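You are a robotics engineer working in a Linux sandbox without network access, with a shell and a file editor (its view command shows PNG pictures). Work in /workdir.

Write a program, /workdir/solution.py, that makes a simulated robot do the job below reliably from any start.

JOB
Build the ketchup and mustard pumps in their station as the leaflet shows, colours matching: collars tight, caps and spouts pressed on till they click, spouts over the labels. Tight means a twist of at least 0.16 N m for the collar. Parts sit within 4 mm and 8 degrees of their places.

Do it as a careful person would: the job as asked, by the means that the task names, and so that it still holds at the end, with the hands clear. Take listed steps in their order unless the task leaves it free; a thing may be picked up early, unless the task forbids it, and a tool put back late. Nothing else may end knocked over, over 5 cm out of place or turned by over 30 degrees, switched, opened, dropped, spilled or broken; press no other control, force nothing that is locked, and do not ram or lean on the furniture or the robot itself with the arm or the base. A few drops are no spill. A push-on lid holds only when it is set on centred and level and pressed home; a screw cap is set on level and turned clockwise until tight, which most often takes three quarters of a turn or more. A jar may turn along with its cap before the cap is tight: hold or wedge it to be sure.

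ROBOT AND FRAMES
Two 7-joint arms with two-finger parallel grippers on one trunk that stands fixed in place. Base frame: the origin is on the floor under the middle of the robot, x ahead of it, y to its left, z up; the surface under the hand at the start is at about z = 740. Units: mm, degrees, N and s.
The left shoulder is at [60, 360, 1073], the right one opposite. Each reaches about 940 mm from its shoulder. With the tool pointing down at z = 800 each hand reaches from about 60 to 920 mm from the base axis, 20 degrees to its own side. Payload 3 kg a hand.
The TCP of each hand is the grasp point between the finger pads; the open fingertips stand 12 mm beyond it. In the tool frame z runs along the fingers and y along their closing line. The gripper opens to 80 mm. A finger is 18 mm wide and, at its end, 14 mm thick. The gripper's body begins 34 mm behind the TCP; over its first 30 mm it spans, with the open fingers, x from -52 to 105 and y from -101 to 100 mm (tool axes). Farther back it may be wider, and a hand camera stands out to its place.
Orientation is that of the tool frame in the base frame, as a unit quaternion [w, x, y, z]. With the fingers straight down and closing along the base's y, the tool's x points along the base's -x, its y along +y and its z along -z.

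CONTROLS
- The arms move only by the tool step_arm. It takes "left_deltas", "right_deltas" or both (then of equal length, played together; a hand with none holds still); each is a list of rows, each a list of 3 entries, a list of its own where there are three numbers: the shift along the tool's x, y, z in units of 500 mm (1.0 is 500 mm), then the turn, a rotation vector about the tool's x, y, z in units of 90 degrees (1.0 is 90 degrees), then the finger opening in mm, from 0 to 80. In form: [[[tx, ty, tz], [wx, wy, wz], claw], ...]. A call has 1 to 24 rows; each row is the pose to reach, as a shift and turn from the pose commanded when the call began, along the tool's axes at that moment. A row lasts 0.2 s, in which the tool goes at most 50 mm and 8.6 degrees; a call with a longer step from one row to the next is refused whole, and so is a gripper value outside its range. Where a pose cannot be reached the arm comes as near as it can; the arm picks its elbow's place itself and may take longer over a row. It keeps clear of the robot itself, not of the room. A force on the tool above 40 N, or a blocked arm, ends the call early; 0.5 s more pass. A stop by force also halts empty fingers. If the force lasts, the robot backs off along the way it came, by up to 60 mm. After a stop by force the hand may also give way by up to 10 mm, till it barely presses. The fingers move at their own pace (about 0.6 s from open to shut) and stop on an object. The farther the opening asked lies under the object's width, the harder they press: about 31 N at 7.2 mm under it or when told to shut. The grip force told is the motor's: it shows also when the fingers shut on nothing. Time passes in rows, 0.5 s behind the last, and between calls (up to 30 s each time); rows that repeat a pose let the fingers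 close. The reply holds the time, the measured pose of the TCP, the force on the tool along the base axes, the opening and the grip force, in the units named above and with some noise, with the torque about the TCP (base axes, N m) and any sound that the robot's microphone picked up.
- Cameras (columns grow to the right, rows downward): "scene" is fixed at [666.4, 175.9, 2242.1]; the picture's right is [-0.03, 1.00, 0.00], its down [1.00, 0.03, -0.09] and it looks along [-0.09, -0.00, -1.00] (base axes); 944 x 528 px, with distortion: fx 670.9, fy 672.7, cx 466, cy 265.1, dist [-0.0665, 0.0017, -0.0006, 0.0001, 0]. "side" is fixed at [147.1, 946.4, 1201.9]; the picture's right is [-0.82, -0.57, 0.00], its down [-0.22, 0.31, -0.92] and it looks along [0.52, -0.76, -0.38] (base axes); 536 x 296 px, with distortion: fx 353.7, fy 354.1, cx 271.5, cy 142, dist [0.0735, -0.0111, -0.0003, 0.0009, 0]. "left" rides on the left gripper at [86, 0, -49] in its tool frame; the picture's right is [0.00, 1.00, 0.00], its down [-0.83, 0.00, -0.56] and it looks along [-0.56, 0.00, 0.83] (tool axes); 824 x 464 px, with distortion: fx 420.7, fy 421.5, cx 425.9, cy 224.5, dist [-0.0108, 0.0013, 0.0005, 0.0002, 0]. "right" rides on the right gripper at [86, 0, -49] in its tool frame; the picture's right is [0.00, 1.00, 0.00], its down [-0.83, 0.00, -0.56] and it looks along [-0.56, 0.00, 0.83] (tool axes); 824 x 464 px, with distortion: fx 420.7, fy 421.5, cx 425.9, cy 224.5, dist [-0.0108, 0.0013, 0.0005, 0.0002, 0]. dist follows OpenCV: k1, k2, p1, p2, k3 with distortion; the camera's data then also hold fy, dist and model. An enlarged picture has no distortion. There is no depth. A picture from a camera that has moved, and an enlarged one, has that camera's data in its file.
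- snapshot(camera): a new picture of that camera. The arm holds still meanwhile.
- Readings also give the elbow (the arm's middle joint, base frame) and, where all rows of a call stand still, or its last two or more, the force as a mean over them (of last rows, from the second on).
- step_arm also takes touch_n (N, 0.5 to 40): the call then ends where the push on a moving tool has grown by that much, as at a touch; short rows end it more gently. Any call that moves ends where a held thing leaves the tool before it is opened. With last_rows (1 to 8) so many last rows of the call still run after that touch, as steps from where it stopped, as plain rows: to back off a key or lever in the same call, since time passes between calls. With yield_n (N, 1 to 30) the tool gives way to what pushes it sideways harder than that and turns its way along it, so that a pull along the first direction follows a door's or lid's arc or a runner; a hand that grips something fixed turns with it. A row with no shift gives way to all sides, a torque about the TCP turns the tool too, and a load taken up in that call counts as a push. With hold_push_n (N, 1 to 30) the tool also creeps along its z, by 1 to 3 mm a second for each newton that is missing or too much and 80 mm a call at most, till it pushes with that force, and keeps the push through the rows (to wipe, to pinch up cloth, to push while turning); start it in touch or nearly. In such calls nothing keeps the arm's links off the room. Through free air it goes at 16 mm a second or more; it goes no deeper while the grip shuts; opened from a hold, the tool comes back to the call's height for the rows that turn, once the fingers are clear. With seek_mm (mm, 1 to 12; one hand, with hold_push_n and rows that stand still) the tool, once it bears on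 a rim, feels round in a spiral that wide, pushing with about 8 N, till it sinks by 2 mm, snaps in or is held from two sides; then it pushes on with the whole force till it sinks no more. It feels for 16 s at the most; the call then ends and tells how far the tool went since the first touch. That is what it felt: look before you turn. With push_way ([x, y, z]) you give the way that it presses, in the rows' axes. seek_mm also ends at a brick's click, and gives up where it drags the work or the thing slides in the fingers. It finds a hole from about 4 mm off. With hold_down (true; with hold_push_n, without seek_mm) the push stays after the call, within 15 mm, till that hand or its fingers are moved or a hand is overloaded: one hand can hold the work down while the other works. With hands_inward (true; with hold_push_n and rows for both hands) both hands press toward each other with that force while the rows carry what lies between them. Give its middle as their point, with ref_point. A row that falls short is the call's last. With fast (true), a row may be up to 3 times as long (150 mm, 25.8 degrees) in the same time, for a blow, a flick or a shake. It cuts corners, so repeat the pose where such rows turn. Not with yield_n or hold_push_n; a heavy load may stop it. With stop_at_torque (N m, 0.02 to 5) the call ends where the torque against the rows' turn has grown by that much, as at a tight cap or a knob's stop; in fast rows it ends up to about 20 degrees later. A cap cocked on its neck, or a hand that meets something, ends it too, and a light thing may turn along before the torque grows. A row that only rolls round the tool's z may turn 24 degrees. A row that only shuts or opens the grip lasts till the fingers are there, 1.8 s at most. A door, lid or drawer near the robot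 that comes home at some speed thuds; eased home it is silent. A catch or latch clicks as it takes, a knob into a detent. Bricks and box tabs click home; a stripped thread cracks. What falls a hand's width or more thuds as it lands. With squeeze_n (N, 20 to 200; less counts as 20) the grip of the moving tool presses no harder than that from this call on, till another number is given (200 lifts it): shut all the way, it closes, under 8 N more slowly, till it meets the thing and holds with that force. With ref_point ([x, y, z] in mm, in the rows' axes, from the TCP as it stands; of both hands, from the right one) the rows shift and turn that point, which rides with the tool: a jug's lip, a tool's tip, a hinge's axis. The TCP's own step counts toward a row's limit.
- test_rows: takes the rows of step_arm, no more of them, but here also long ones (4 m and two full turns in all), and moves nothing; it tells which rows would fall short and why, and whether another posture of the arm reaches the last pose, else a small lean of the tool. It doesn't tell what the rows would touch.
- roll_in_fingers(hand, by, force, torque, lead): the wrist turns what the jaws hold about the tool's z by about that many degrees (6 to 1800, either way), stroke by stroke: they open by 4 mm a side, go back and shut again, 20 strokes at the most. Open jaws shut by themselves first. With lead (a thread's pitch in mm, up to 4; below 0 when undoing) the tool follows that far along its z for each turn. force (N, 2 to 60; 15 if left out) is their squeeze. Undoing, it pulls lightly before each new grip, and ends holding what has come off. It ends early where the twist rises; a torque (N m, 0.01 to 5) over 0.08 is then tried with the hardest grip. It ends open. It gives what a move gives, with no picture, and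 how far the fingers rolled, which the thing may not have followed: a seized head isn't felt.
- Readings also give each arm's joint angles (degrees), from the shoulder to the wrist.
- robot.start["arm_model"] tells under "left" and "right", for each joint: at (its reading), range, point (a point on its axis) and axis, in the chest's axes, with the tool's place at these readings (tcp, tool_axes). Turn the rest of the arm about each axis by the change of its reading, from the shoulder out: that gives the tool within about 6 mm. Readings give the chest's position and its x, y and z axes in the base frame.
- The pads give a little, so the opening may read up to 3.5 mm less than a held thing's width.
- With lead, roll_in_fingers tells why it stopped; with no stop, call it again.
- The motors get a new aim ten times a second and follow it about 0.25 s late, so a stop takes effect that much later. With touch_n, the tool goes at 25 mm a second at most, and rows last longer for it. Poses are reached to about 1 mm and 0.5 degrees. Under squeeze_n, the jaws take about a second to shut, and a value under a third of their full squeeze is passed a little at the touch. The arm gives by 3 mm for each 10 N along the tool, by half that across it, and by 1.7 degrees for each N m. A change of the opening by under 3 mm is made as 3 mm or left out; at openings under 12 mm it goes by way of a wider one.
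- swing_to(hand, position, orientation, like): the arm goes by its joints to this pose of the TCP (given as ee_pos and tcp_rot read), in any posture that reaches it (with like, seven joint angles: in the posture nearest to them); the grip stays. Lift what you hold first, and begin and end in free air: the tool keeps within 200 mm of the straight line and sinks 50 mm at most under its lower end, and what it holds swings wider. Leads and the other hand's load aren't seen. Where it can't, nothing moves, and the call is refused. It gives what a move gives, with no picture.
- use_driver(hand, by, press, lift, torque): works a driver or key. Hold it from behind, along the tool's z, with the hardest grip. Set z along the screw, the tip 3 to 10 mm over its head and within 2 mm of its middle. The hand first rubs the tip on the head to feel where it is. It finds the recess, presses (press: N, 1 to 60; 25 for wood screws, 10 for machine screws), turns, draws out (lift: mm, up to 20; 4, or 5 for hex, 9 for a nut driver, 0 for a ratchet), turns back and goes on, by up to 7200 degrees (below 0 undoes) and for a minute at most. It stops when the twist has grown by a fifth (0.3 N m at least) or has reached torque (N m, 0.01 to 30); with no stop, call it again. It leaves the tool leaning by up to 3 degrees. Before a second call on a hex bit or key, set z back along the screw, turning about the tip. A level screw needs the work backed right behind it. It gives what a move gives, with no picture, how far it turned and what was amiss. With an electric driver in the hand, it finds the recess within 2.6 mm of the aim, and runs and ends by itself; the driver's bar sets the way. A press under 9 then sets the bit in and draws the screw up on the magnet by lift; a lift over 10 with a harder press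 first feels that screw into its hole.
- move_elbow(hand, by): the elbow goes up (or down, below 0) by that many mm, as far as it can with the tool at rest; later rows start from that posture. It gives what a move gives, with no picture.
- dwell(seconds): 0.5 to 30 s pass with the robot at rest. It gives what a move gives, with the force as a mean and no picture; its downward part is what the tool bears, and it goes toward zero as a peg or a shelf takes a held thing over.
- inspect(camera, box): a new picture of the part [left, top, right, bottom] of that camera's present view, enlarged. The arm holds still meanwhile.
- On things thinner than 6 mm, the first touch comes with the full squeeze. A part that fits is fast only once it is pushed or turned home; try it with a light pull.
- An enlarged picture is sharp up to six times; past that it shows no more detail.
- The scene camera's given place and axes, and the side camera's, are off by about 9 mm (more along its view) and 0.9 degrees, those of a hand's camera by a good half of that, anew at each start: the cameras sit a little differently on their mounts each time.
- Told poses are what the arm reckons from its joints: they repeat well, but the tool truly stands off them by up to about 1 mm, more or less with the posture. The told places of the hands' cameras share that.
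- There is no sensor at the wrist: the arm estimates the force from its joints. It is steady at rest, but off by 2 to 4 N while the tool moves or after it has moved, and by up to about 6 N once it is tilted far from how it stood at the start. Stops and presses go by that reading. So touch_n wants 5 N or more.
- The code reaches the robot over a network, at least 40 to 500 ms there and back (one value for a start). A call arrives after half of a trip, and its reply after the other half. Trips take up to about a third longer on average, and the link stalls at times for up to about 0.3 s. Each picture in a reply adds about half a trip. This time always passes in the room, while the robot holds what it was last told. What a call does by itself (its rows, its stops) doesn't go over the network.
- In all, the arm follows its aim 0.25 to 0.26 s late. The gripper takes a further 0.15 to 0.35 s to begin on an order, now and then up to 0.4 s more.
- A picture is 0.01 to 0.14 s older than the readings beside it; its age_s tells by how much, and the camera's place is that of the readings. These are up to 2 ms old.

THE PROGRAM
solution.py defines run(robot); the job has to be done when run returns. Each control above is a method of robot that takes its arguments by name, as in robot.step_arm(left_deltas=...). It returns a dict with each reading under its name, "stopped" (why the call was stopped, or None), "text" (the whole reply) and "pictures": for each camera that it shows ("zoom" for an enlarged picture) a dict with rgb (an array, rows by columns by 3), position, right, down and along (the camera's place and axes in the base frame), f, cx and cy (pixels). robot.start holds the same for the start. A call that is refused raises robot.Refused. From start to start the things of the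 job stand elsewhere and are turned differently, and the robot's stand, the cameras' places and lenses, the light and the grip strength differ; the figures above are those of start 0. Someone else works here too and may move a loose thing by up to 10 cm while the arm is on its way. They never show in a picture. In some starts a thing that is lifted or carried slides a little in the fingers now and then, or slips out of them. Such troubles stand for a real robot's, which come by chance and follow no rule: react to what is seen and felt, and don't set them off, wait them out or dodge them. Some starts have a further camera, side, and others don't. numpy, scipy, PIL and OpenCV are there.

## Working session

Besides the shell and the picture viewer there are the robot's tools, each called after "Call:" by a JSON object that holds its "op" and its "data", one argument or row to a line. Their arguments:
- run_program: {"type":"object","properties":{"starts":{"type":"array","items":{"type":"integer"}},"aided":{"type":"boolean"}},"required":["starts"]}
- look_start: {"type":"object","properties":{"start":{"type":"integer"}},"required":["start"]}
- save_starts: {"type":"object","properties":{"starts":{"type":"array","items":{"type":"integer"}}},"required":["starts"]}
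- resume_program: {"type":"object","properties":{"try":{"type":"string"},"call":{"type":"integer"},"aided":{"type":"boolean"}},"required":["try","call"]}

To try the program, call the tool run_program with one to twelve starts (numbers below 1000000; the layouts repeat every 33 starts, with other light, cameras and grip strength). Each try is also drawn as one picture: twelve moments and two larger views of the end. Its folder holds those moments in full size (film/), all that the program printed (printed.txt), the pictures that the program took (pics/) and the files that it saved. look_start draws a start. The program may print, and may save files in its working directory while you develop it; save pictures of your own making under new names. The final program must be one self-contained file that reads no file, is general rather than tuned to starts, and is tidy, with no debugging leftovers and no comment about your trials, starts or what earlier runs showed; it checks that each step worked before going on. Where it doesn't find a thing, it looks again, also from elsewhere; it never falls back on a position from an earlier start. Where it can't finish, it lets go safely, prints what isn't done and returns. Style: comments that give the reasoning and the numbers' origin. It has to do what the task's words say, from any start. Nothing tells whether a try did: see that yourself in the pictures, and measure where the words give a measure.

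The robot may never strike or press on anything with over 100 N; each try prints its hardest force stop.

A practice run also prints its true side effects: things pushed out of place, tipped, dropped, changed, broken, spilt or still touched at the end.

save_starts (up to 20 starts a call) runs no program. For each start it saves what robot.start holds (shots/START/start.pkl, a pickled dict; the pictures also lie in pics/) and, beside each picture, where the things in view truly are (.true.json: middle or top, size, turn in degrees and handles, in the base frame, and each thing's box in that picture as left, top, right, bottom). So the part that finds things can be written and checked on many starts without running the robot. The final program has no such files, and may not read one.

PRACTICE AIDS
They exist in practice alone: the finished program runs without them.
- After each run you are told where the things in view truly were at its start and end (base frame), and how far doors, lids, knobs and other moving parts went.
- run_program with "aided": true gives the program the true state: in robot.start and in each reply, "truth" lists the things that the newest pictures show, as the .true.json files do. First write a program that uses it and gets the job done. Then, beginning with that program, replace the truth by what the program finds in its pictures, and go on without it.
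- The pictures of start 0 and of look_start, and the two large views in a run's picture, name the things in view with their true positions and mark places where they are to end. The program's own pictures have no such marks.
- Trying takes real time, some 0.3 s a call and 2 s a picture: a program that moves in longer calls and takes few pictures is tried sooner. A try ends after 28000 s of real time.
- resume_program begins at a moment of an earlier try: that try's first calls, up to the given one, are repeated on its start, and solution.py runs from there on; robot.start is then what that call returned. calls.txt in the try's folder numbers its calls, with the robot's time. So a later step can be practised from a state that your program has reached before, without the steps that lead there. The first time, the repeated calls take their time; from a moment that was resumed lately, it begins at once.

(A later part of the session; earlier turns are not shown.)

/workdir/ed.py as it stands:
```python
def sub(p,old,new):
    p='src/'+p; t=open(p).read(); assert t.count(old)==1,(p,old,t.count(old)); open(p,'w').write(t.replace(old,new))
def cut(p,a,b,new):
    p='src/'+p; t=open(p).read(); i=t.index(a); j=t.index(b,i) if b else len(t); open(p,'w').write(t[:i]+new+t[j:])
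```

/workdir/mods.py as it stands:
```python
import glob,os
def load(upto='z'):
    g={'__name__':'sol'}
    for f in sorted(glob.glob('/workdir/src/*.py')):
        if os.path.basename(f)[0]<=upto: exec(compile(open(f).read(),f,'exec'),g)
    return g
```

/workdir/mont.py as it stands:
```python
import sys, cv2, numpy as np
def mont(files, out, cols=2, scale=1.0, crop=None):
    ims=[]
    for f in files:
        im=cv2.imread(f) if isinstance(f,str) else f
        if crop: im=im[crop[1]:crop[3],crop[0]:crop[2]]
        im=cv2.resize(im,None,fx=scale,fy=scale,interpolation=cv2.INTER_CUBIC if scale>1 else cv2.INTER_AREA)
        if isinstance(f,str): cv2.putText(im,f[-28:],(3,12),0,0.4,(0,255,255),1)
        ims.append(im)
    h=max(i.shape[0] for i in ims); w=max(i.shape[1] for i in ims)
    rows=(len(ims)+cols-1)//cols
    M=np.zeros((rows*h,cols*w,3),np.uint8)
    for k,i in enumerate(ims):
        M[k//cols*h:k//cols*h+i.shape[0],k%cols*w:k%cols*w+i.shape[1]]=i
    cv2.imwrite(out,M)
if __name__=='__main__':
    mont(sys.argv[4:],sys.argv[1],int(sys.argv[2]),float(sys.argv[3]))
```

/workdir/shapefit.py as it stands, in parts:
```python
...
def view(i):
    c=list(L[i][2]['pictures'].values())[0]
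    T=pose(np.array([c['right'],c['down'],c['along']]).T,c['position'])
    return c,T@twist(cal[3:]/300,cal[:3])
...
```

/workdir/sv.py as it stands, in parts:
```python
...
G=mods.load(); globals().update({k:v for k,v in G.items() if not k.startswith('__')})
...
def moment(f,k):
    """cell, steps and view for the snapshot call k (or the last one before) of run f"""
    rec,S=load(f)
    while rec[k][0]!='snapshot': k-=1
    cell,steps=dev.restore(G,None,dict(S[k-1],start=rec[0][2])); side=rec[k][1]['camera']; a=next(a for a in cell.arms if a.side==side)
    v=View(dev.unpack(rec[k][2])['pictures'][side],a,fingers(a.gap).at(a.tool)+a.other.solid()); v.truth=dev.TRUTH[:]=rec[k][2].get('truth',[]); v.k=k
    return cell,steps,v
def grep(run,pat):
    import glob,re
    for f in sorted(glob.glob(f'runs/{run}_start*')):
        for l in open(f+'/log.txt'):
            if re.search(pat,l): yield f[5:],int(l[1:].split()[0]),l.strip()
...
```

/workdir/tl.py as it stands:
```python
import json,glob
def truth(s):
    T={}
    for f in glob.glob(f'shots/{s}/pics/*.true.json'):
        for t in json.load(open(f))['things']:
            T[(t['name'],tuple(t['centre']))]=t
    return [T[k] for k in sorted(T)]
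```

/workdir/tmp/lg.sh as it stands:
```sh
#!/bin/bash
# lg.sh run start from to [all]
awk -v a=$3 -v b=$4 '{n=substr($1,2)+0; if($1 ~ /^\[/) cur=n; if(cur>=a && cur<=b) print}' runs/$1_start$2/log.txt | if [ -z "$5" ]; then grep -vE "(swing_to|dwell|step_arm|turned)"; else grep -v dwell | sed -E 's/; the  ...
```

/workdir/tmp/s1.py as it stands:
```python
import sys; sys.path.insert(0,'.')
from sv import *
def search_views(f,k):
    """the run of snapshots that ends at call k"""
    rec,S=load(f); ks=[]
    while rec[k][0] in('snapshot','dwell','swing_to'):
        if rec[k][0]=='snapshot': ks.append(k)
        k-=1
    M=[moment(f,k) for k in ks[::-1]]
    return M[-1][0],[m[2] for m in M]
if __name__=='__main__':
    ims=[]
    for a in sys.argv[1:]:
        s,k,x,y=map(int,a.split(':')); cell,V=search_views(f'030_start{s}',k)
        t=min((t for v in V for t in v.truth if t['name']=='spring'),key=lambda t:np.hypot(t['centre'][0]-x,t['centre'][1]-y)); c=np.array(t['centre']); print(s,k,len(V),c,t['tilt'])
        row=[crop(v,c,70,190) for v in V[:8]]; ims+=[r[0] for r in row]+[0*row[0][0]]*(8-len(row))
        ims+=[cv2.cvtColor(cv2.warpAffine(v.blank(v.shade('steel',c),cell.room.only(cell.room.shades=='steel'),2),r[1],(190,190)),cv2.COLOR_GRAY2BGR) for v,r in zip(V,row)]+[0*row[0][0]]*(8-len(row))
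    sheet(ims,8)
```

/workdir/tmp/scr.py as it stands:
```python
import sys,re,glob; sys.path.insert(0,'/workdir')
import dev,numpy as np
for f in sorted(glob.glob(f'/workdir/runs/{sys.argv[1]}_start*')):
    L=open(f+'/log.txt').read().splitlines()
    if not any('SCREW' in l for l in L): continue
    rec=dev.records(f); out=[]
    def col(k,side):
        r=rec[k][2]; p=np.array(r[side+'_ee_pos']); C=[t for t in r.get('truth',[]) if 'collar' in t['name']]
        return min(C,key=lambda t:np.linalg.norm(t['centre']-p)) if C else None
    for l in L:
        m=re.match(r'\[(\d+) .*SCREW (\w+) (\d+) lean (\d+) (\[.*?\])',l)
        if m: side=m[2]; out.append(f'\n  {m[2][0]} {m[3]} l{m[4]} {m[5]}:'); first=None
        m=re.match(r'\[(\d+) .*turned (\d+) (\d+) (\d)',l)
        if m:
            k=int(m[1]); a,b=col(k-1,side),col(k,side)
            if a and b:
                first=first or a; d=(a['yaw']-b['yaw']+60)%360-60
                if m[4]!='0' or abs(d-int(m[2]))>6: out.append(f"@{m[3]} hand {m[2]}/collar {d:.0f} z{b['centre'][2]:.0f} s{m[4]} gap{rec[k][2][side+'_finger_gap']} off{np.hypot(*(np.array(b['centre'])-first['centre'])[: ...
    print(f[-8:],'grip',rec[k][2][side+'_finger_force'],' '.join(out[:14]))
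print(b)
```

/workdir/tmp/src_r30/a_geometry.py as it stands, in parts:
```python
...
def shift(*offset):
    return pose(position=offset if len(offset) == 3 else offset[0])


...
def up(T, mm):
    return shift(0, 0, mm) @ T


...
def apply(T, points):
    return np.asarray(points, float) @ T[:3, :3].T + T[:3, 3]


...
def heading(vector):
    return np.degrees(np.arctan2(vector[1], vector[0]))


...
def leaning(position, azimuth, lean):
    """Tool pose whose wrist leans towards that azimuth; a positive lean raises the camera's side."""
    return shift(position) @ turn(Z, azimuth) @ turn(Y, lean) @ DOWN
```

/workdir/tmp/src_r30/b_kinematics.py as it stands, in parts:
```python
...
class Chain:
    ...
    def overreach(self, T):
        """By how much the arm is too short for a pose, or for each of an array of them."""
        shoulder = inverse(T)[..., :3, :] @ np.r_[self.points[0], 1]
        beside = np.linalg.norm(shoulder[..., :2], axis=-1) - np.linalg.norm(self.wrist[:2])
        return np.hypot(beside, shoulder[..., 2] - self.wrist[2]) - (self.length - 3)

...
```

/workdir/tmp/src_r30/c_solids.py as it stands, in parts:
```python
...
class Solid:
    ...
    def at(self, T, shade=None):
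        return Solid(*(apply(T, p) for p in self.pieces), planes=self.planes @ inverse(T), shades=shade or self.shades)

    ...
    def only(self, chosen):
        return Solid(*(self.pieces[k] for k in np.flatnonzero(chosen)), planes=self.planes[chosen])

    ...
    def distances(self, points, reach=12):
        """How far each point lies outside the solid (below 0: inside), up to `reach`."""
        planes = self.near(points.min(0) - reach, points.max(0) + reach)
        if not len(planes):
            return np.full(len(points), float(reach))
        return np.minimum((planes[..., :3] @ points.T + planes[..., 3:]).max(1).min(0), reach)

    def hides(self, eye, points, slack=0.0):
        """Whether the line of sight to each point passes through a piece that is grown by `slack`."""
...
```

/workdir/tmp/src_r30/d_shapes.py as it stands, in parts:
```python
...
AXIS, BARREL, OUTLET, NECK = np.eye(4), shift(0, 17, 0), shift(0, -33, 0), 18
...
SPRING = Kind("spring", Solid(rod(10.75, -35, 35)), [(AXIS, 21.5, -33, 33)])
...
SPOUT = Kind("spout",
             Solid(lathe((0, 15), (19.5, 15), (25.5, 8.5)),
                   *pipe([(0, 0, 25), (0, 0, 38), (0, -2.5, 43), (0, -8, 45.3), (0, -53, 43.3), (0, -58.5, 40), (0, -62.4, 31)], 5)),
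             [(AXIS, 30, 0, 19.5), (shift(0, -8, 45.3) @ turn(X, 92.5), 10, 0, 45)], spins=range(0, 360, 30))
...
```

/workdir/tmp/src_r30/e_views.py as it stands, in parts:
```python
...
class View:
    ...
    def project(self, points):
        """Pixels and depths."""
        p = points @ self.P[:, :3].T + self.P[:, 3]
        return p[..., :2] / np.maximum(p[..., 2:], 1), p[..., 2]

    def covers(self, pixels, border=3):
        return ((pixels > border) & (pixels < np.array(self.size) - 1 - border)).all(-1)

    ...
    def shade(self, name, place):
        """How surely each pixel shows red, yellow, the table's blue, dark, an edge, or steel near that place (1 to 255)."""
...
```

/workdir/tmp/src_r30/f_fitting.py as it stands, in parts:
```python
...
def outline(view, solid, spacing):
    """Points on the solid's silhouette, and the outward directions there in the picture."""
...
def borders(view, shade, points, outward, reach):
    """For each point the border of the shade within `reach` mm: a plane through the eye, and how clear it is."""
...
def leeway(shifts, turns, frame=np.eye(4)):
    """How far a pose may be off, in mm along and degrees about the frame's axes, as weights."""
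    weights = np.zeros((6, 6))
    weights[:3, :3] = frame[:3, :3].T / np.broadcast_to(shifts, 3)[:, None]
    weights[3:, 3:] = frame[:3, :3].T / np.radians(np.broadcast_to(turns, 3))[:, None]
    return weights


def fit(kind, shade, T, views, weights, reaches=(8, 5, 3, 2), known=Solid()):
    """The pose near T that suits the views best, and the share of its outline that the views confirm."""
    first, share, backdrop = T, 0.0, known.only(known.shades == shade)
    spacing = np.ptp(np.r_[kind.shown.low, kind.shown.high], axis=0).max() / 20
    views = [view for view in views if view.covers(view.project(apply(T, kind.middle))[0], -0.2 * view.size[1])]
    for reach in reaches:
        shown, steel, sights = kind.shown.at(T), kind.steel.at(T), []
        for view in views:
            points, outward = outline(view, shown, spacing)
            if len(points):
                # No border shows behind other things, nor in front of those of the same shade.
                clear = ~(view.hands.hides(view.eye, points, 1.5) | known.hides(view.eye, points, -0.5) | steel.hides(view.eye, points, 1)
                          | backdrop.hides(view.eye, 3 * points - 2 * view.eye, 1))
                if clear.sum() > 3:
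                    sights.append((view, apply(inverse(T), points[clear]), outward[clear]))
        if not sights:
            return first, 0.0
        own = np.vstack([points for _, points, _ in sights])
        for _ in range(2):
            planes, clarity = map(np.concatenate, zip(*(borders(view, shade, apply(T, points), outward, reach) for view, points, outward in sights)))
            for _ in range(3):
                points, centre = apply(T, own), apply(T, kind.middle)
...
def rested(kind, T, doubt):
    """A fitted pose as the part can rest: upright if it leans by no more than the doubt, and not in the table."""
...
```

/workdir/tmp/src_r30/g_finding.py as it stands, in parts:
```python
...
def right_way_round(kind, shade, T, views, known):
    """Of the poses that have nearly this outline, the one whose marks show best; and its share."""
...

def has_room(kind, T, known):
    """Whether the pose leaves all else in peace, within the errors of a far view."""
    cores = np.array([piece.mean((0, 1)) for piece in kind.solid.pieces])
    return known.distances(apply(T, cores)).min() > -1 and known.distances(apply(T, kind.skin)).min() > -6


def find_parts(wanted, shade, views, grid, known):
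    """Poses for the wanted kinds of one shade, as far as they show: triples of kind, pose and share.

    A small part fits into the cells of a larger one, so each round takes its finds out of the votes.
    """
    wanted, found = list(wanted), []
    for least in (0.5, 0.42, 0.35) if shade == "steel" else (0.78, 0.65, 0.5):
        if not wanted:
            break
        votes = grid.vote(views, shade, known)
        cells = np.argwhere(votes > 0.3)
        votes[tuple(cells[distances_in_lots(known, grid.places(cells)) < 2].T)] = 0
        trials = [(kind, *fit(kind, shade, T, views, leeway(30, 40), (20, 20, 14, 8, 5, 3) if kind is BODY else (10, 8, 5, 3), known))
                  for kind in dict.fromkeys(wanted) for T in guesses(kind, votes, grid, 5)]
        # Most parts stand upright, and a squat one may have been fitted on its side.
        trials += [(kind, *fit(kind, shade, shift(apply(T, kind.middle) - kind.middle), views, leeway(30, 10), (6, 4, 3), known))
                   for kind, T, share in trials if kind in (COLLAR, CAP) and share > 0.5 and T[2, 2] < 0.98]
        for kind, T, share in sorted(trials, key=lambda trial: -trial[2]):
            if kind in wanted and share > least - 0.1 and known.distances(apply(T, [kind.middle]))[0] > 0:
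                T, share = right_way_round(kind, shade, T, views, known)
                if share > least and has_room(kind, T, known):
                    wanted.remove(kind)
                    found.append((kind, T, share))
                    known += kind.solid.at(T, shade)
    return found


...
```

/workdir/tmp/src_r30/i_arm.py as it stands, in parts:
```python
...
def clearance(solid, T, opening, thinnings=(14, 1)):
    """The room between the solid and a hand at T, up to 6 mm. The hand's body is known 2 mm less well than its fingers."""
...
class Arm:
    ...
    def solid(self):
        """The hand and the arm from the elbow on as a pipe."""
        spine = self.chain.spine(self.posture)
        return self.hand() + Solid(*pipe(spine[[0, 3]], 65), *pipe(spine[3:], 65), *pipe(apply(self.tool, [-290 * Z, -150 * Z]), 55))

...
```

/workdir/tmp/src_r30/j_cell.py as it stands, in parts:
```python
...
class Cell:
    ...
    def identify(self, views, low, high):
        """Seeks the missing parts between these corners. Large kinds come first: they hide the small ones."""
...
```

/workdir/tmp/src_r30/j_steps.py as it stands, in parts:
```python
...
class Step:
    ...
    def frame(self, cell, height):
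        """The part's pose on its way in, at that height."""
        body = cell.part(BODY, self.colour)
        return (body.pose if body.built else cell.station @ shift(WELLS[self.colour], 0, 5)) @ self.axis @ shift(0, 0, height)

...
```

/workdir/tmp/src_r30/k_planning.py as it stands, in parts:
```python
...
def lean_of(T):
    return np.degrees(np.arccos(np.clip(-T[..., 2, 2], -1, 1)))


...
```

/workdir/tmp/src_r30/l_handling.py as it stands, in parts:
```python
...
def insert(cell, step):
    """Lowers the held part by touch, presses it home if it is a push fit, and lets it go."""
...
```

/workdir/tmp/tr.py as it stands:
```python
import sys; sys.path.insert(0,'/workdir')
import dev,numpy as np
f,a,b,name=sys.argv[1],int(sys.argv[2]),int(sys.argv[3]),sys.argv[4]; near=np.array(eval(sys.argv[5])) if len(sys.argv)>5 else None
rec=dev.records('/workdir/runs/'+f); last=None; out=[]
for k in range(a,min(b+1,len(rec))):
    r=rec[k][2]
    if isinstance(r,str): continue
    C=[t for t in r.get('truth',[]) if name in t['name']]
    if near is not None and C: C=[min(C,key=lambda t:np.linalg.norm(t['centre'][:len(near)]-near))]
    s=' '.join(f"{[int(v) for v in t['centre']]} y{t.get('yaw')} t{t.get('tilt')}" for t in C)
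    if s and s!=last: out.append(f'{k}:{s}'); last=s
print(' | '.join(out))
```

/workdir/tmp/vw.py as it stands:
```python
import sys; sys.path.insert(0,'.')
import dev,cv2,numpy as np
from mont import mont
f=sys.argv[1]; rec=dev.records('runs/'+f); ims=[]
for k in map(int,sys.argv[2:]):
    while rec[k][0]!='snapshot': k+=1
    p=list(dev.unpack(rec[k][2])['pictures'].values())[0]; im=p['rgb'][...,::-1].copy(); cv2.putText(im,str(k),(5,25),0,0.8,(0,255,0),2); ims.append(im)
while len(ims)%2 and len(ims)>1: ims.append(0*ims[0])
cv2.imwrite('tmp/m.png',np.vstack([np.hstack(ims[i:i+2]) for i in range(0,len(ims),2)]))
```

View /workdir/tmp/m.png

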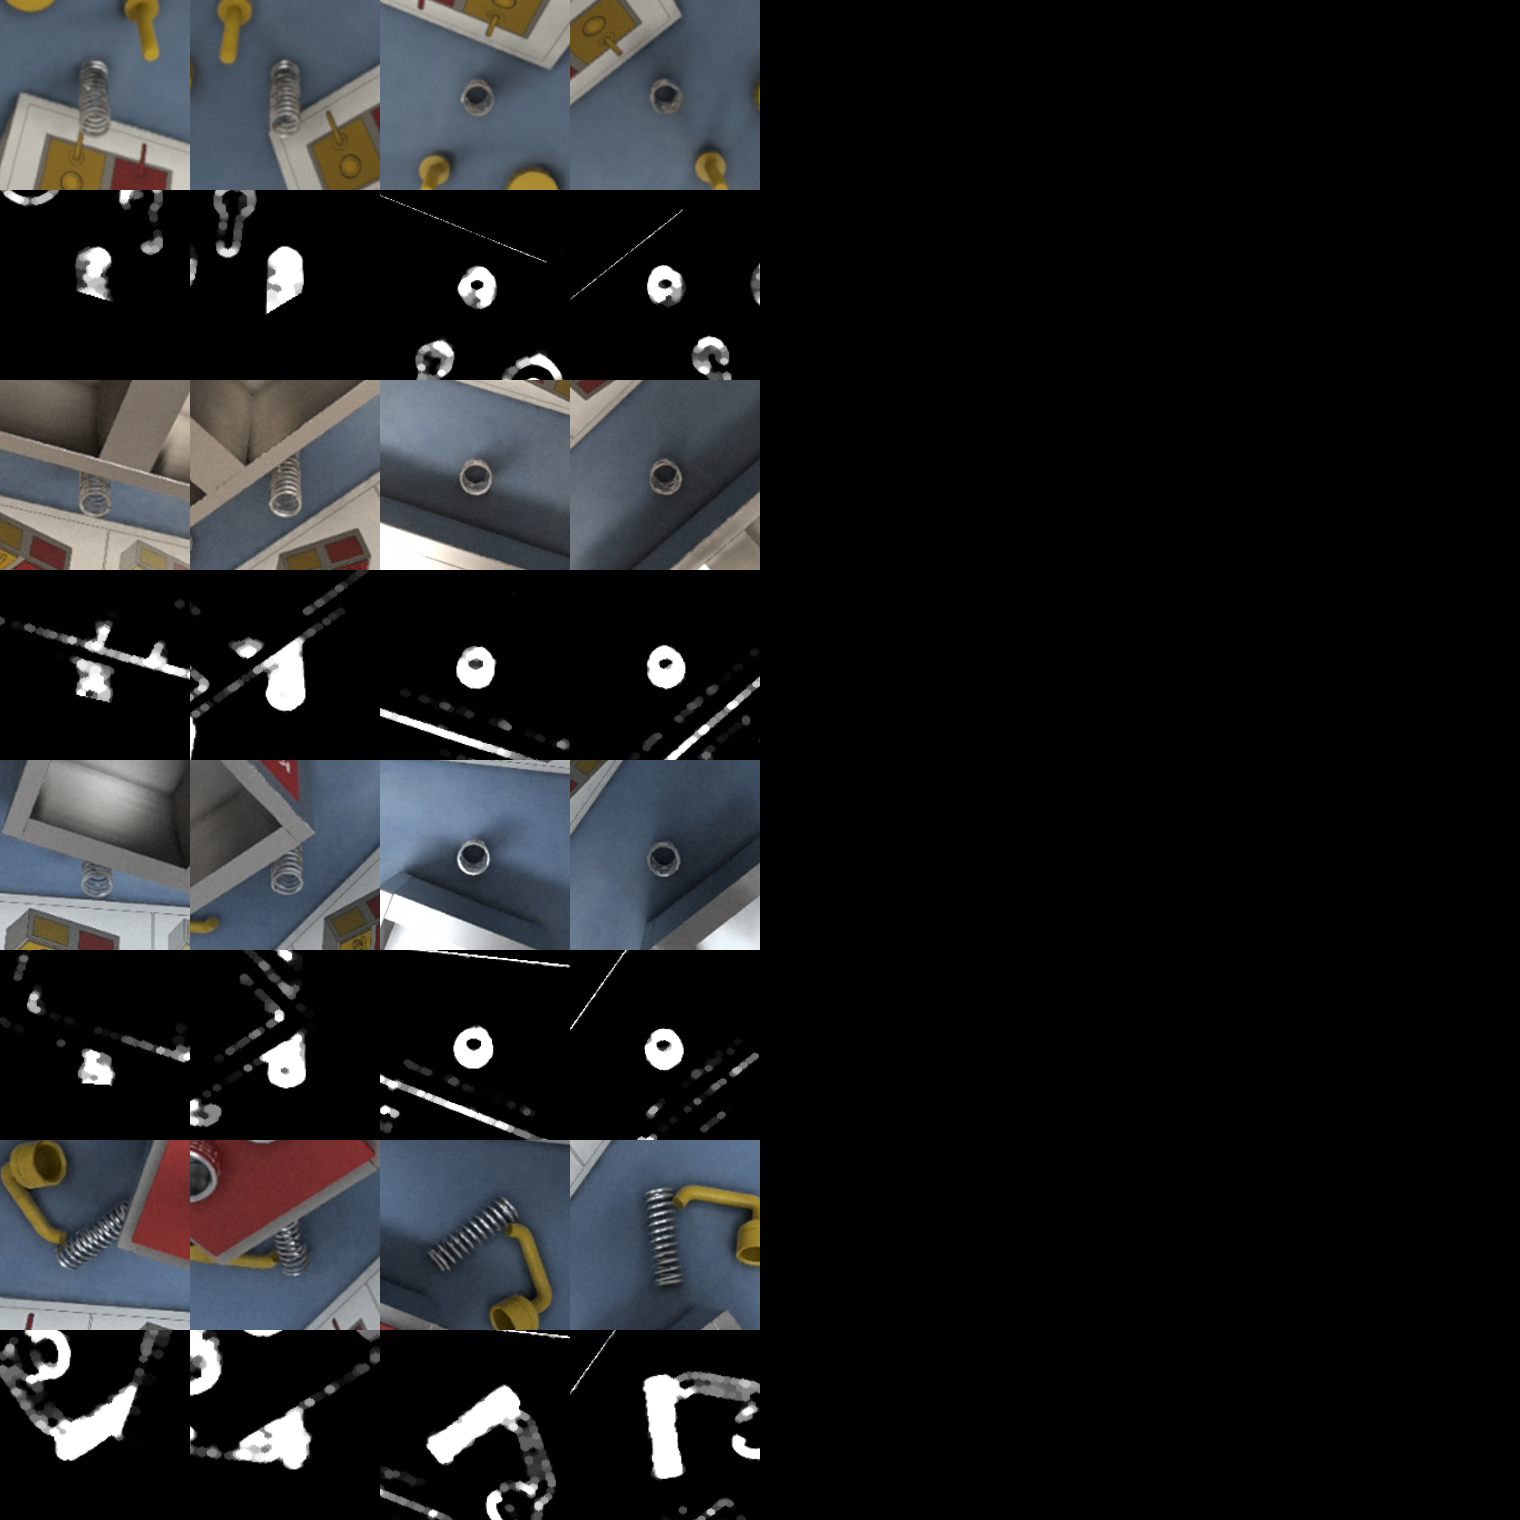

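```bash
cd /workdir && python - <<'EOF'
import tl,collections
c=collections.Counter()
for s in range(33):
    T=tl.truth(s); T=T.values() if isinstance(T,dict) else T
    for t in T:
        if t['name']=='spring': c[(t['tilt'],int(t['centre'][2]))]+=1
print(sorted(c.items()))
EOF
W=200 tmp/lg.sh 030 23 702 756 all | grep -v swing_to | cut -c1-150| head -48
cat > tmp/f1.py <<'EOF'
import sys; sys.path.insert(0,'.')
from sv import *
cell,steps,v=moment('030_start23',753); step=steps[14]; part=step.part
goal=step.frame(cell,step.seat); solid=cell.solid(part); print(goal[:3,3],heading(goal[:3,0]))
grips={'socket':SPOUT.grips[0],'stem':(AXIS,10,26,42),'run':SPOUT.grips[1]}
for name,grip in grips.items():
    res=[]
    for h in {'socket':[10,14,17],'stem':[30,34,38,41],'run':[0,2.5,5,8,11]}[name]:
        for az in range(0,360,5):
            for lean in range(-180,180,5):
                if name!='run' and (abs(lean)>40 or az%180 not in range(60,121)): continue
                if name=='run' and (az%180 not in range(45,136) and 0): continue
                for x,z in (0,0),(0,4),(0,7.5),(-5.5,7.5),(5.5,7.5):
                    T=goal@grip[0]@leaning((0,0,h),az,lean)@shift(-x,0,-z)
                    if lean_of(T)>45: break
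                    for a in cell.arms:
                        o=a.chain.overreach(T)
                        if o<-3 and clearance(solid,T,grip[1]+7)>0.8 and clearance(SPOUT.solid.at(goal),T,grip[1]+3)>0.3: res.append((h,int(lean_of(T)),az,lean,x,z,a.side,int(o)))
    print(name,len(res),[sorted(r for r in res if r[0]==h)[:2] for h in sorted({r[0] for r in res})])
EOF
python tmp/f1.py
```

```text
[((0, 775), 46), ((0, 783), 11), ((34, 775), 1), ((75, 759), 1), ((90, 751), 7)]
[704 1356s] right [593.4  88.5 838.7] F [-2.3 -3.1  1.8] M [ 17. -54. -13.] gap 17.3 
[706 1357s] confirm red spout [540.2 108.9 748.4] 0.81 moved [0.3 1.2 0.6] ERR [-0.9  0.5  0.1] tilt 35/34 yaw 81/81.0
[707 1360s] right [575.4  98.1 786.4] F [-2.4 -1.6  1.5] M [  7. -62.  -8.] gap 17.3 
[708 1361s] right [575.5  97.9 786.1] F [-2.7 -1.8  1. ] M [ 10. -61. -10.] gap 9.4 
[709 1366s] right [ 560.3   86.  1039.9] F [-2.2 -2.5 -0.5] M [ 24. -37. -31.] gap 9.4 
[711 1374s] right [812.5 -46.  968.3] F [-1.3 -1.4  1.5] M [  5. -32.  -7.] gap 9.4 
[713 1375s] pump red [805.5 -77.7 839.2] 0.85 moved [0.1 0.3 0.2] 0.1 ERR [-0.5  0.3 -0.3] tilt 0/0 yaw 169/169.0
[713 1375s] carried red spout ERR [-1.  -0.   0.7] tilt 0/1 yaw 168/169.0
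[714 1377s] right [813.4 -37.2 918.7] F [-2.2  0.3  2.1] M [-10. -46.  -2.] gap 9.4 
[715 1379s] right [814.4 -36.6 897.5] F [-1.9 -0.1  2.2] M [-11. -31.   8.] gap 9.4 STOP 1 (right hand): touch
[716 1380s] right [814.  -36.4 897.3] F [-1.6 -0.1  2.3] M [  6. -41.  12.] gap 9.4 STOP 1 (right hand): touch
[716 1380s] excess 2.4
[717 1381s] right [813.9 -36.4 897.2] F [-1.8 -0.4  1.3] M [  7. -38.  12.] gap 18.4 
[718 1382s] right [811.  -48.4 950.8] F [-2.1 -0.5 -0.4] M [  3. -38.   9.] gap 18.4 
[720 1383s] PLACED red spout   ERR [ 2.  -3.4 -1.7] tilt 0/6 yaw 169/172.0
[722 1384s] spout 0.53 [-2.9  0.1  6. ] ERR [-1.  -3.7 -0.4] tilt 3/6 yaw 175/172.0
[722 1384s] PICK red spout right cost 0.6 lean 15 rel 13 [ -0.  -18.5  44.8] 10 0.8
[723 1389s] right [ 728.   -77.9 1039.6] F [-1.5 -0.1  0.8] M [  0. -55.   3.] gap 18.4 
[725 1395s] right [810.6 -43.1 941. ] F [-1.4 -1.4  2. ] M [  8. -25.   4.] gap 18.4 
[727 1396s] pump red [805.3 -78.  839.1] 0.69 moved [-0.2 -0.2 -0.2] 0.7 ERR [ 0.3  0.1 -0.4] tilt 0/0 yaw 169/169.0
[728 1400s] right [812.8 -29.1 888.9] F [-0.8 -1.7  0.2] M [ 17. -30.   5.] gap 18.4 
[729 1401s] right [812.6 -29.1 888.7] F [-1.4 -1.4  0.1] M [ 11. -32.   5.] gap 9.5 
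[730 1402s] right [814.9 -27.4 889. ] F [-2.5 -0.4 -0.5] M [  1. -51.  -1.] gap 9.5 
[731 1404s] right [817.7 -26.7 886. ] F [-10.   -2.7  31. ] M [ -1. -32.  -8.] gap 9.5 
[732 1407s] right [818.8 -27.4 886.6] F [-2.1 -1.3  0.7] M [  5. -45.  18.] gap 18.5 
[733 1408s] right [812.6 -39.6 917. ] F [-1.  -0.9  1.7] M [  5. -19.  21.] gap 18.5 
[734 1409s] right [816.1 -39.8 940. ] F [-1.  -0.5  0.6] M [ -8. -26.  11.] gap 18.5 
[736 1410s] PLACED red spout   ERR [-3.8 -2.5 -0.9] tilt 0/6 yaw 169/166.0
[738 1411s] spout 0.81 [-0.1 -0.3 -4.1] ERR [-0.9 -3.1 -0.7] tilt 0/6 yaw 165/166.0
[738 1411s] PRINT red pump's spout: the red spout didn't click
[739 1413s] right [ 811.1  -57.3 1017.6] F [-0.4  1.3  0.7] M [-16. -25. -10.] gap 18.5 
[739 1413s] PICK red spout right cost 0.7 lean 15 rel 15 [ -0.  -26.5  44.5] 10 0.8
[741 1419s] right [806.5 -13.8 940.3] F [-2.5 -1.6  1.2] M [  2. -44.  34.] gap 18.5 
[743 1420s] pump red [806.5 -78.3 839. ] 0.69 moved [ 1.2 -0.3 -0.1] 0.8 ERR [-0.5 -0.2 -0.5] tilt 0/0 yaw 168/168.0
[744 1423s] right [821.3 -20.8 887. ] F [-3.5 -1.3  0.9] M [ 16. -47.  22.] gap 18.5 
[745 1424s] right [821.5 -20.8 886.9] F [-3.2 -1.5  1.4] M [ 13. -51.  25.] gap 9.4 
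[746 1425s] right [818.9 -20.  888.1] F [-3.  -1.1  0.7] M [ 11. -38.   5.] gap 9.4 
[747 1428s] right [820.6 -16.6 883.1] F [-3.2  1.3 30. ] M [  3. -54.  21.] gap 9.4 
[748 1429s] right [821.2 -17.  884.3] F [-2.5 -0.6  1.7] M [-15. -46.   0.] gap 18.2 
[749 1431s] right [804.6 -15.6 914.3] F [-2.8 -1.5  1.5] M [ 18. -28.  26.] gap 18.2 
[750 1432s] right [806.4 -12.4 938.1] F [-4.1 -0.4  0.6] M [ 13. -58.  13.] gap 18.2 
[752 1433s] PLACED red spout   ERR [ 1.2 -5.  -1.9] tilt 0/6 yaw 168/171.0
[754 1434s] spout 0.74 [-0.5  0.6  2.9] ERR [-2.  -3.3 -1. ] tilt 1/6 yaw 171/171.0
[754 1434s] PRINT red pump's spout: the red spout didn't click
[755 1436s] right [ 785.9   -7.3 1013.2] F [-1.6 -0.9  1.2] M [ 19. -18.  -4.] gap 18.2 
[755 1436s] PICK red spout right cost 0.7 lean 16 rel 15 [ -0.  -26.5  44.5] 10 0.8
[813.1 -45.9 842.5] 168.4706719709171
socket 10 [[(14, 10, 255, -10, 5.5, 7.5, 'right', -11), (14, 10, 260, -10, 5.5, 7.5, 'right', -9)], [(17, 10, 255, -10, 5.5, 7.5, 'right', -11), (17, 10, 260, -10, 5.5, 7.5, 'right', -9)]]
stem 76 [[(34, 5, 260, -5, -5.5, 7.5, 'right', -4), (34, 5, 265, -5, -5.5, 7.5, 'right', -3)], [(38, 5, 75, 5, 5.5, 7.5, 'right', -6), (38, 5, 80, 5, 5.5, 7.5, 'right', -4)], [(41, 5, 75, 5, 5.5, 7.5, 'right', -6), (41, 5, 80, 5, 5.5, 7.5, 'right', -4)]]
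run 3012 [[(0, 5, 85, 95, 0, 0, 'right', -3), (0, 5, 85, 95, 0, 4, 'right', -3)], [(2.5, 5, 85, 95, 5.5, 7.5, 'right', -5), (2.5, 5, 265, -95, -5.5, 7.5, 'right', -5)], [(5, 5, 85, 95, 5.5, 7.5, 'right', -4), (5, 5, 265, -95, -5.5, 7.5, 'right', -4)], [(8, 9, 85, 100, -5.5, 7.5, 'right', -6), (8, 9, 85, 100, 0, 4, 'right', -8)], [(11, 9, 85, 100, -5.5, 7.5, 'right', -4), (11, 9, 85, 100, 0, 4, 'right', -7)]]
```

```bash
cd /workdir && grep -h "\] pump " runs/030_start*/log.txt | sed -E 's/.*\] ([0-9.]+) moved.*/\1/' | sort -n | head -30 | tr '\n' ' '; echo; grep "\] pump " runs/030_start*/log.txt | awk '{for(i=1;i<=NF;i++) if($i=="moved" && $(i-1)<0.68) print}' | cut -c10-200; grep -h "\] pump " runs/030_start*/log.txt | sed -E 's/.*ERR \[([^]]*)\].*/\1/' | awk '{e=sqrt($1*$1+$2*$2); print e}' | sort -n | awk '{a[NR]=$1} END {print NR, a[int(NR/2)], a[int(NR*0.9)], a[int(NR*0.98)], a[NR]}'; grep -h "excess" runs/030_start*/log.txt | cut -d']' -f2 | sort | uniq -c | sort -k3 -n | awk '{$1=""; printf "%s;", $0}' | sed 's/excess//g' | cut -c1-900
```

```text
0.57 0.6 0.66 0.68 0.69 0.69 0.74 0.74 0.74 0.74 0.74 0.75 0.75 0.75 0.76 0.76 0.77 0.77 0.77 0.77 0.77 0.78 0.78 0.78 0.78 0.78 0.79 0.79 0.79 0.79 
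start12/log.txt:[262 454s] pump yellow [707.8 -76.6 839. ] 0.57 moved [ 0.1 -0.3 -0. ] 0.1 ERR [-0.2 -0.6 -0.5] tilt 0/0 yaw -86/-86.0
start12/log.txt:[287 494s] pump yellow [707.8 -76.5 839. ] 0.6 moved [-0.  -0.  -0.1] 0.1 ERR [-0.2 -0.5 -0.5] tilt 0/0 yaw -86/-86.0
start8/log.txt:[158 291s] pump red [705.1 148.9 840. ] 0.66 moved [ 1.4  0.6 -0. ] 0.0 ERR [ 1.1 -0.1  0.5] tilt 0/0 yaw 153/153.0
163 0.761577 1.34536 1.83576 4.80521
  -2.2;  -1.8;  -1.7;  -1.3;  -1.1;  -1.0;  -0.9;  -0.8;  -0.7;  -0.6;  -0.5;  -0.4;  -0.3;  -0.2;  -0.1;  after seek 1.5;  after seek 11.6;  after seek 16.2;  after seek 2.0;  after seek 2.7;  after seek 2.8;  after seek 26.6;  after seek 28.8;  after seek 4.6;  after seek 4.8;  -0.0;  0.0;  0.1;  0.2;  0.3;  0.4;  0.5;  0.7;  0.8;  0.9;  1.0;  1.2;  1.3;  1.4;  1.5;  1.7;  1.8;  2.0;  2.1;  2.3;  2.4;  2.5;  2.7;  2.9;  3.5;  3.7;  5.0;  11.9;  13.6;  13.8;  16.6;  28.8;  32.6;
```

```bash
cd /workdir && grep -B7 -A3 "excess after seek" runs/030_start{0,2,3,5,9,12,14,23}/log.txt | grep -E "carried|excess|PLACED|since" | sed -E 's/runs.030_//; s/.log.txt//; s/ +/ /g; s/F \[.*gap/gap/; s/the (left|right) tool went//' | cut -c1-150; grep -h "carried" runs/030_start*/log.txt | sed -E 's/.*carried [a-z]+ ([a-z]+) ERR \[([^]]*)\].*/\1 \2/' | awk '{e=sqrt($2*$2+$3*$3); if(e>2) print}' | tr '\n' ';'
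```

```text
start2-[814 1605s] carried yellow spout ERR [-1. 0.3 -1.5] tilt 0/1 yaw 150/150.0
start2-[817 1610s] excess 5.0
start2-[818 1617s] left step_arm [702. 195.6 871. ] gap 28.7 stopped in row 10 (left hand): it sank and bears again, or is held from two sides; the co
start2:[818 1617s] excess after seek 4.8
start9-[632 1312s] carried red spout ERR [-1. -0.3 0.2] tilt 0/1 yaw -97/-97.0
start9-[635 1317s] excess 3.7
start9-[636 1323s] left step_arm [640. 179.9 868.9] gap 29.0 stopped in row 10 (left hand): it sank and bears again, or is held from two sides; the co
start9:[636 1323s] excess after seek 2.0
start9-[686 1420s] carried yellow spout ERR [ 3.3 132. -73.6] tilt 0/0 yaw -97/-97.0
start9-[689 1424s] excess 13.6
start9-[690 1428s] left step_arm [628.3 48. 866.2] gap 28.8 stopped in row 10 (left hand): it sank and bears again, or is held from two sides; the com
start9:[690 1428s] excess after seek 2.7
start12-[527 1107s] carried yellow cap ERR [-0.3 -0.8 -3. ] tilt 0/1
start12-[530 1111s] excess 5.0
start12-[531 1129s] right step_arm [722.2 -76. 911.7] gap 35.1  since the first touch: [-0.4, -0.2, -0.2] stops so far: 1, the hardest at 40 N
start12:[531 1129s] excess after seek 4.6
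start12-[845 1680s] carried yellow spout ERR [ -1.1 131. -71.4] tilt 0/0 yaw -87/-88.0
start12-[848 1684s] excess 3.5
start12-[849 1690s] left step_arm [669.5 -77.4 869.4] gap 28.9 stopped in row 10 (left hand): it sank and bears again, or is held from two sides; the 
start12:[849 1690s] excess after seek 2.8
spout  -0.4 133.4 -72.9;spout  -1.1 131.  -71.4;ball -5.1  0.2  0.3;spout -34.2 129.7 -71.3;spring -2.9  1.4 -6.2;spring -4.9  0.2 -1.1;spout   3.3 132.  -73.6;
```

```bash
cd /workdir && cat ed.py
python - <<'EOF'
import sys; sys.path.insert(0,'/workdir')
from ed import sub,cut
# --- fitting
sub('f_fitting','''def fit(kind, shade, T, views, weights''','''def telling(view, points, shade, known):
    """Whether a border of that shade would show at these points: none does behind other things, nor in front of
    those of the same shade."""
    backdrop = known.only(known.shades == shade)
    return ~(view.hands.hides(view.eye, points, 1.5) | known.hides(view.eye, points, -0.5) | backdrop.hides(view.eye, 3 * points - 2 * view.eye, 1))


def fit(kind, shade, T, views, weights''')
sub('f_fitting','''    first, share, backdrop = T, 0.0, known.only(known.shades == shade)
''','''    first, share = T, 0.0
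''')
cut('f_fitting','''                # No border shows behind other''','''                if clear.sum() > 3''','''                clear = telling(view, points, shade, known) & ~steel.hides(view.eye, points, 1)
''')
EOF
sed -n 44,85p src/f_fitting.py
```

```text
def sub(p,old,new):
    p='src/'+p; t=open(p).read(); assert t.count(old)==1,(p,old,t.count(old)); open(p,'w').write(t.replace(old,new))
def cut(p,a,b,new):
    p='src/'+p; t=open(p).read(); i=t.index(a); j=t.index(b,i) if b else len(t); open(p,'w').write(t[:i]+new+t[j:])

def leeway(shifts, turns, frame=np.eye(4)):
    """How far a pose may be off, in mm along and degrees about the frame's axes, as weights."""
    weights = np.zeros((6, 6))
    weights[:3, :3] = frame[:3, :3].T / np.broadcast_to(shifts, 3)[:, None]
    weights[3:, 3:] = frame[:3, :3].T / np.radians(np.broadcast_to(turns, 3))[:, None]
    return weights


def fit(kind, shade, T, views, weights, reaches=(8, 5, 3, 2), known=Solid()):
    """The pose near T that suits the views best, and the share of its outline that the views confirm."""
    first, share, backdrop = T, 0.0, known.only(known.shades == shade)
    spacing = np.ptp(np.r_[kind.shown.low, kind.shown.high], axis=0).max() / 20
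    views = [view for view in views if view.covers(view.project(apply(T, kind.middle))[0], -0.2 * view.size[1])]
    for reach in reaches:
        shown, steel, sights = kind.shown.at(T), kind.steel.at(T), []
        for view in views:
            points, outward = outline(view, shown, spacing)
            if len(points):
                # No border shows behind other things, nor in front of those of the same shade.
                clear = ~(view.hands.hides(view.eye, points, 1.5) | known.hides(view.eye, points, -0.5) | steel.hides(view.eye, points, 1)
                          | backdrop.hides(view.eye, 3 * points - 2 * view.eye, 1))
                if clear.sum() > 3:
                    sights.append((view, apply(inverse(T), points[clear]), outward[clear]))
        if not sights:
            return first, 0.0
        own = np.vstack([points for _, points, _ in sights])
        for _ in range(2):
            planes, clarity = map(np.concatenate, zip(*(borders(view, shade, apply(T, points), outward, reach) for view, points, outward in sights)))
            for _ in range(3):
                points, centre = apply(T, own), apply(T, kind.middle)
                errors = np.sum(planes[:, :3] * points, 1) + planes[:, 3]
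                # Neighbouring points err alike, so each is trusted to 1 mm only; strays count less and less.
                trust = np.sqrt(clarity) / (1 + (errors / (0.4 * reach)) ** 2)
                A = np.c_[planes[:, :3], np.cross(points - centre, planes[:, :3])] * trust[:, None]
                gone = np.r_[centre - apply(first, kind.middle), rotation_vector(T @ inverse(first))]
                change = -np.linalg.solve(A.T @ A + weights.T @ weights, A.T @ (trust * errors) + weights.T @ weights @ gone)
                T = shift(centre + change[:3]) @ twist(change[3:]) @ shift(-centre) @ T
        share = np.sum(clarity * ramp(-np.abs(errors), -1.8, -0.8)) / (len(errors) + 10)
    return T, share

Traceback (most recent call last):
  File "<stdin>", line 4, in <module>
  File "/workdir/ed.py", line 2, in sub
    p='src/'+p; t=open(p).read(); assert t.count(old)==1,(p,old,t.count(old)); open(p,'w').write(t.replace(old,new))
                  ~~~~^^^
FileNotFoundError: [Errno 2] No such file or directory: 'src/f_fitting'
```

```bash
cd /workdir && sed -i "s#p='src/'+p;#p='src/'+p.replace('.py','')+'.py';#" ed.py && python - <<'EOF'
import sys; sys.path.insert(0,'/workdir')
from ed import sub,cut
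# --- fitting
sub('f_fitting','''def fit(kind, shade, T, views, weights''','''def telling(view, points, shade, known):
    """Whether a border of that shade would show at these points: none does behind other things, nor in front of
    those of the same shade."""
    backdrop = known.only(known.shades == shade)
    return ~(view.hands.hides(view.eye, points, 1.5) | known.hides(view.eye, points, -0.5) | backdrop.hides(view.eye, 3 * points - 2 * view.eye, 1))


def fit(kind, shade, T, views, weights''')
sub('f_fitting','''    first, share, backdrop = T, 0.0, known.only(known.shades == shade)
''','''    first, share = T, 0.0
''')
cut('f_fitting','''                # No border shows behind other''','''                if clear.sum() > 3''','''                clear = telling(view, points, shade, known) & ~steel.hides(view.eye, points, 1)
''')
sub('g_finding','''def has_room(kind, T, known):''','''def at_rest(kind, shade, T, views, known):
    """A spring's pose as it can rest on what is under it, and its share. The views tell little of its height."""
    for _ in range(2):
        T = rested(kind, T, 15)
        ends = apply(T, kind.solid.pieces[0].reshape(-1, 3))
        # What it overlaps by less than 2 mm stands beside it.
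        fall = next((mm for mm in range(-15, 200) if known.distances(ends - (mm + 2.5) * Z, 1).min() < -2), 0)
        T, share = fit(kind, shade, up(T, -fall), views, leeway((30, 30, 0.2), (1, 1, 40) if abs(T[2, 2]) > 0.99 else 40), (6, 4, 3, 2), known)
    return T, share


def has_room(kind, T, known):''')
sub('g_finding','''                T, share = right_way_round(kind, shade, T, views, known)
''','''                T, share = (at_rest if kind is SPRING else right_way_round)(kind, shade, T, views, known)
''')
EOF
cat > tmp/s2.py <<'EOF'
import sys; sys.path.insert(0,'.'); sys.path.insert(0,'tmp')
from sv import *
from s1 import search_views
G['log']=lambda *a:print('   ',*a); G['truth']=dev.truth
for a in sys.argv[1:]:
    s,k,x,y=map(int,a.split(':')); cell,V=search_views(f'030_start{s}',k); dev.TRUTH[:]=[t for v in V for t in v.truth]
    place=np.array([x,y]); print(s,k,len(V)); t0=time.time()
    for p in cell.parts:
        if p.kind is SPRING and p.pose is not None and not p.built and len(V)>10: p.place=None
    if len(V)>10: cell.identify(V,cell.low,cell.high)
    else: cell.identify(V,np.maximum(place-200,cell.low),np.minimum(place+200,cell.high))
EOF
cat mods.py; python tmp/s2.py 3:195:874:17 3:212:874:17 3:254:874:17 7:99:805:14 7:228:805:14 7:271:805:14 7:294:805:14 7:347:503:31 14:134:873:167 14:252:883:80 14:303:883:80 2:232:514:-237 23:278:526:-454 2>&1 | cut -c1-150
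```

```text
import glob,os
def load(upto='z'):
    g={'__name__':'sol'}
    for f in sorted(glob.glob('/workdir/src/*.py')):
        if os.path.basename(f)[0]<=upto: exec(compile(open(f).read(),f,'exec'),g)
    return g
3 195 4
    found steel spring [877.2  15.1 775. ] [  0.9   0.8 100. ] 0.5 ERR [ 3.2 -1.9  0. ] tilt 1/0
3 212 4
    found steel spring [877.8  15.4 775. ] [  1.1  -0.7 100. ] 0.52 ERR [ 3.8 -1.6 -0. ] tilt 1/0
3 254 4
    found steel spring [877.5  15.6 775. ] [  -1.6   -0.8 -100. ] 0.48 ERR [ 3.5 -1.4  0. ] tilt 179/0
7 99 4
    found steel spring [804.   12.1 775. ] [   0.3   -0.7 -100. ] 0.44 ERR [-1.  -1.9  0. ] tilt 180/0
7 228 4
    found steel spring [808.2  12.7 775. ] [  -0.6    0.6 -100. ] 0.53 ERR [ 3.2 -1.3 -0. ] tilt 179/0
7 271 4
    found steel spring [807.8  14.4 775. ] [ -0.6   1.9 100. ] 0.49 ERR [2.8 0.4 0. ] tilt 1/0
7 294 4
    found steel spring [807.7  12.6 775. ] [  -1.1   -0.6 -100. ] 0.51 ERR [ 2.7 -1.4 -0. ] tilt 179/0
7 347 6
    found steel spring [503.8  31.2 775. ] [ -0.3   2.9 100. ] 0.56 ERR [ 0.8 -0.8 -0. ] tilt 2/0
14 134 4
    found steel spring [875.  168.5 775.4] [   0.1   -1.8 -100. ] 0.47 ERR [2.  1.5 0.4] tilt 179/0
14 252 4
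    found steel spring [882.9  81.4 750.6] [ 78.5 -61.9   0.2] 0.68 ERR [-0.1  2.4 -0.4] tilt 90/90
14 303 20
2 232 6
    found steel spring [ 512.9 -237.2  750.4] [-99.9  -3.2  -2.1] 0.66 ERR [-1.1 -0.2 -0.6] tilt 91/90
23 278 6
    found steel spring [ 525.9 -454.1  750.9] [98.9 15.   1.5] 0.71 ERR [-0.1 -0.1 -0.1] tilt 89/90
```

```bash
cd /workdir && cat > tmp/s3.py <<'EOF'
import sys; sys.path.insert(0,'.'); sys.path.insert(0,'tmp')
from sv import *
from s1 import search_views
out=[]
def resid(V,cell):
    for t in {tuple(t['centre']):t for v in V for t in v.truth if t['name']=='spring' and t['tilt']==0 and t['centre'][2]<790}.values():
        T=shift(t['centre'])
        for v in V:
            if not v.covers(v.project(T[:3,3])[0],20): continue
            pts,o=outline(v,SPRING.shown.at(T),3.5); ok=telling(v,pts,'steel',cell.solid(*[p for p in cell.parts if p.kind is SPRING]))
            if ok.sum()<20: continue
            pl,cl=borders(v,'steel',pts[ok],o[ok],4); e=np.sum(pl[:,:3]*pts[ok],1)+pl[:,3]
            side=np.abs(np.abs(pts[ok][:,2]-T[2,3])-35)>1
            if (cl>0.5).sum()>10: out.append((np.linalg.norm(v.eye-T[:3,3]),np.median(e[cl>0.5]),np.mean(cl)))
for s in 0,3,5,7,9,12,14:
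    cell,V=search_views(f'030_start{s}',79); cell2=moment(f'030_start{s}',100)[0]
    for v in V:
        a=next(a for a in cell2.arms if a.side==v.arm.side); v.arm=a; v.place()
    resid(V,cell2)
for f,k,l in grep('030','confirm steel spring'):
    cell,st,v=moment(f,k); resid([v],cell)
o=np.array(out)
for a,b in (0,200),(200,300),(300,400),(400,500),(500,900):
    m=(o[:,0]>a)&(o[:,0]<=b); print(a,b,m.sum(),np.round(np.percentile(o[m,1],[10,50,90]),2) if m.any() else '',o[m,2].mean().round(2))
EOF
python tmp/s3.py 2>&1 | tail
```

```text
0 200 19 [-1.4 -0.9 -0.7] 0.99
200 300 1 [-1.1 -1.1 -1.1] 0.97
300 400 11 [-1.4 -1.1 -0. ] 0.89
400 500 66 [-1.9 -1.2  0.4] 0.91
500 900 62 [-1.9 -0.3  1. ] 0.9
```

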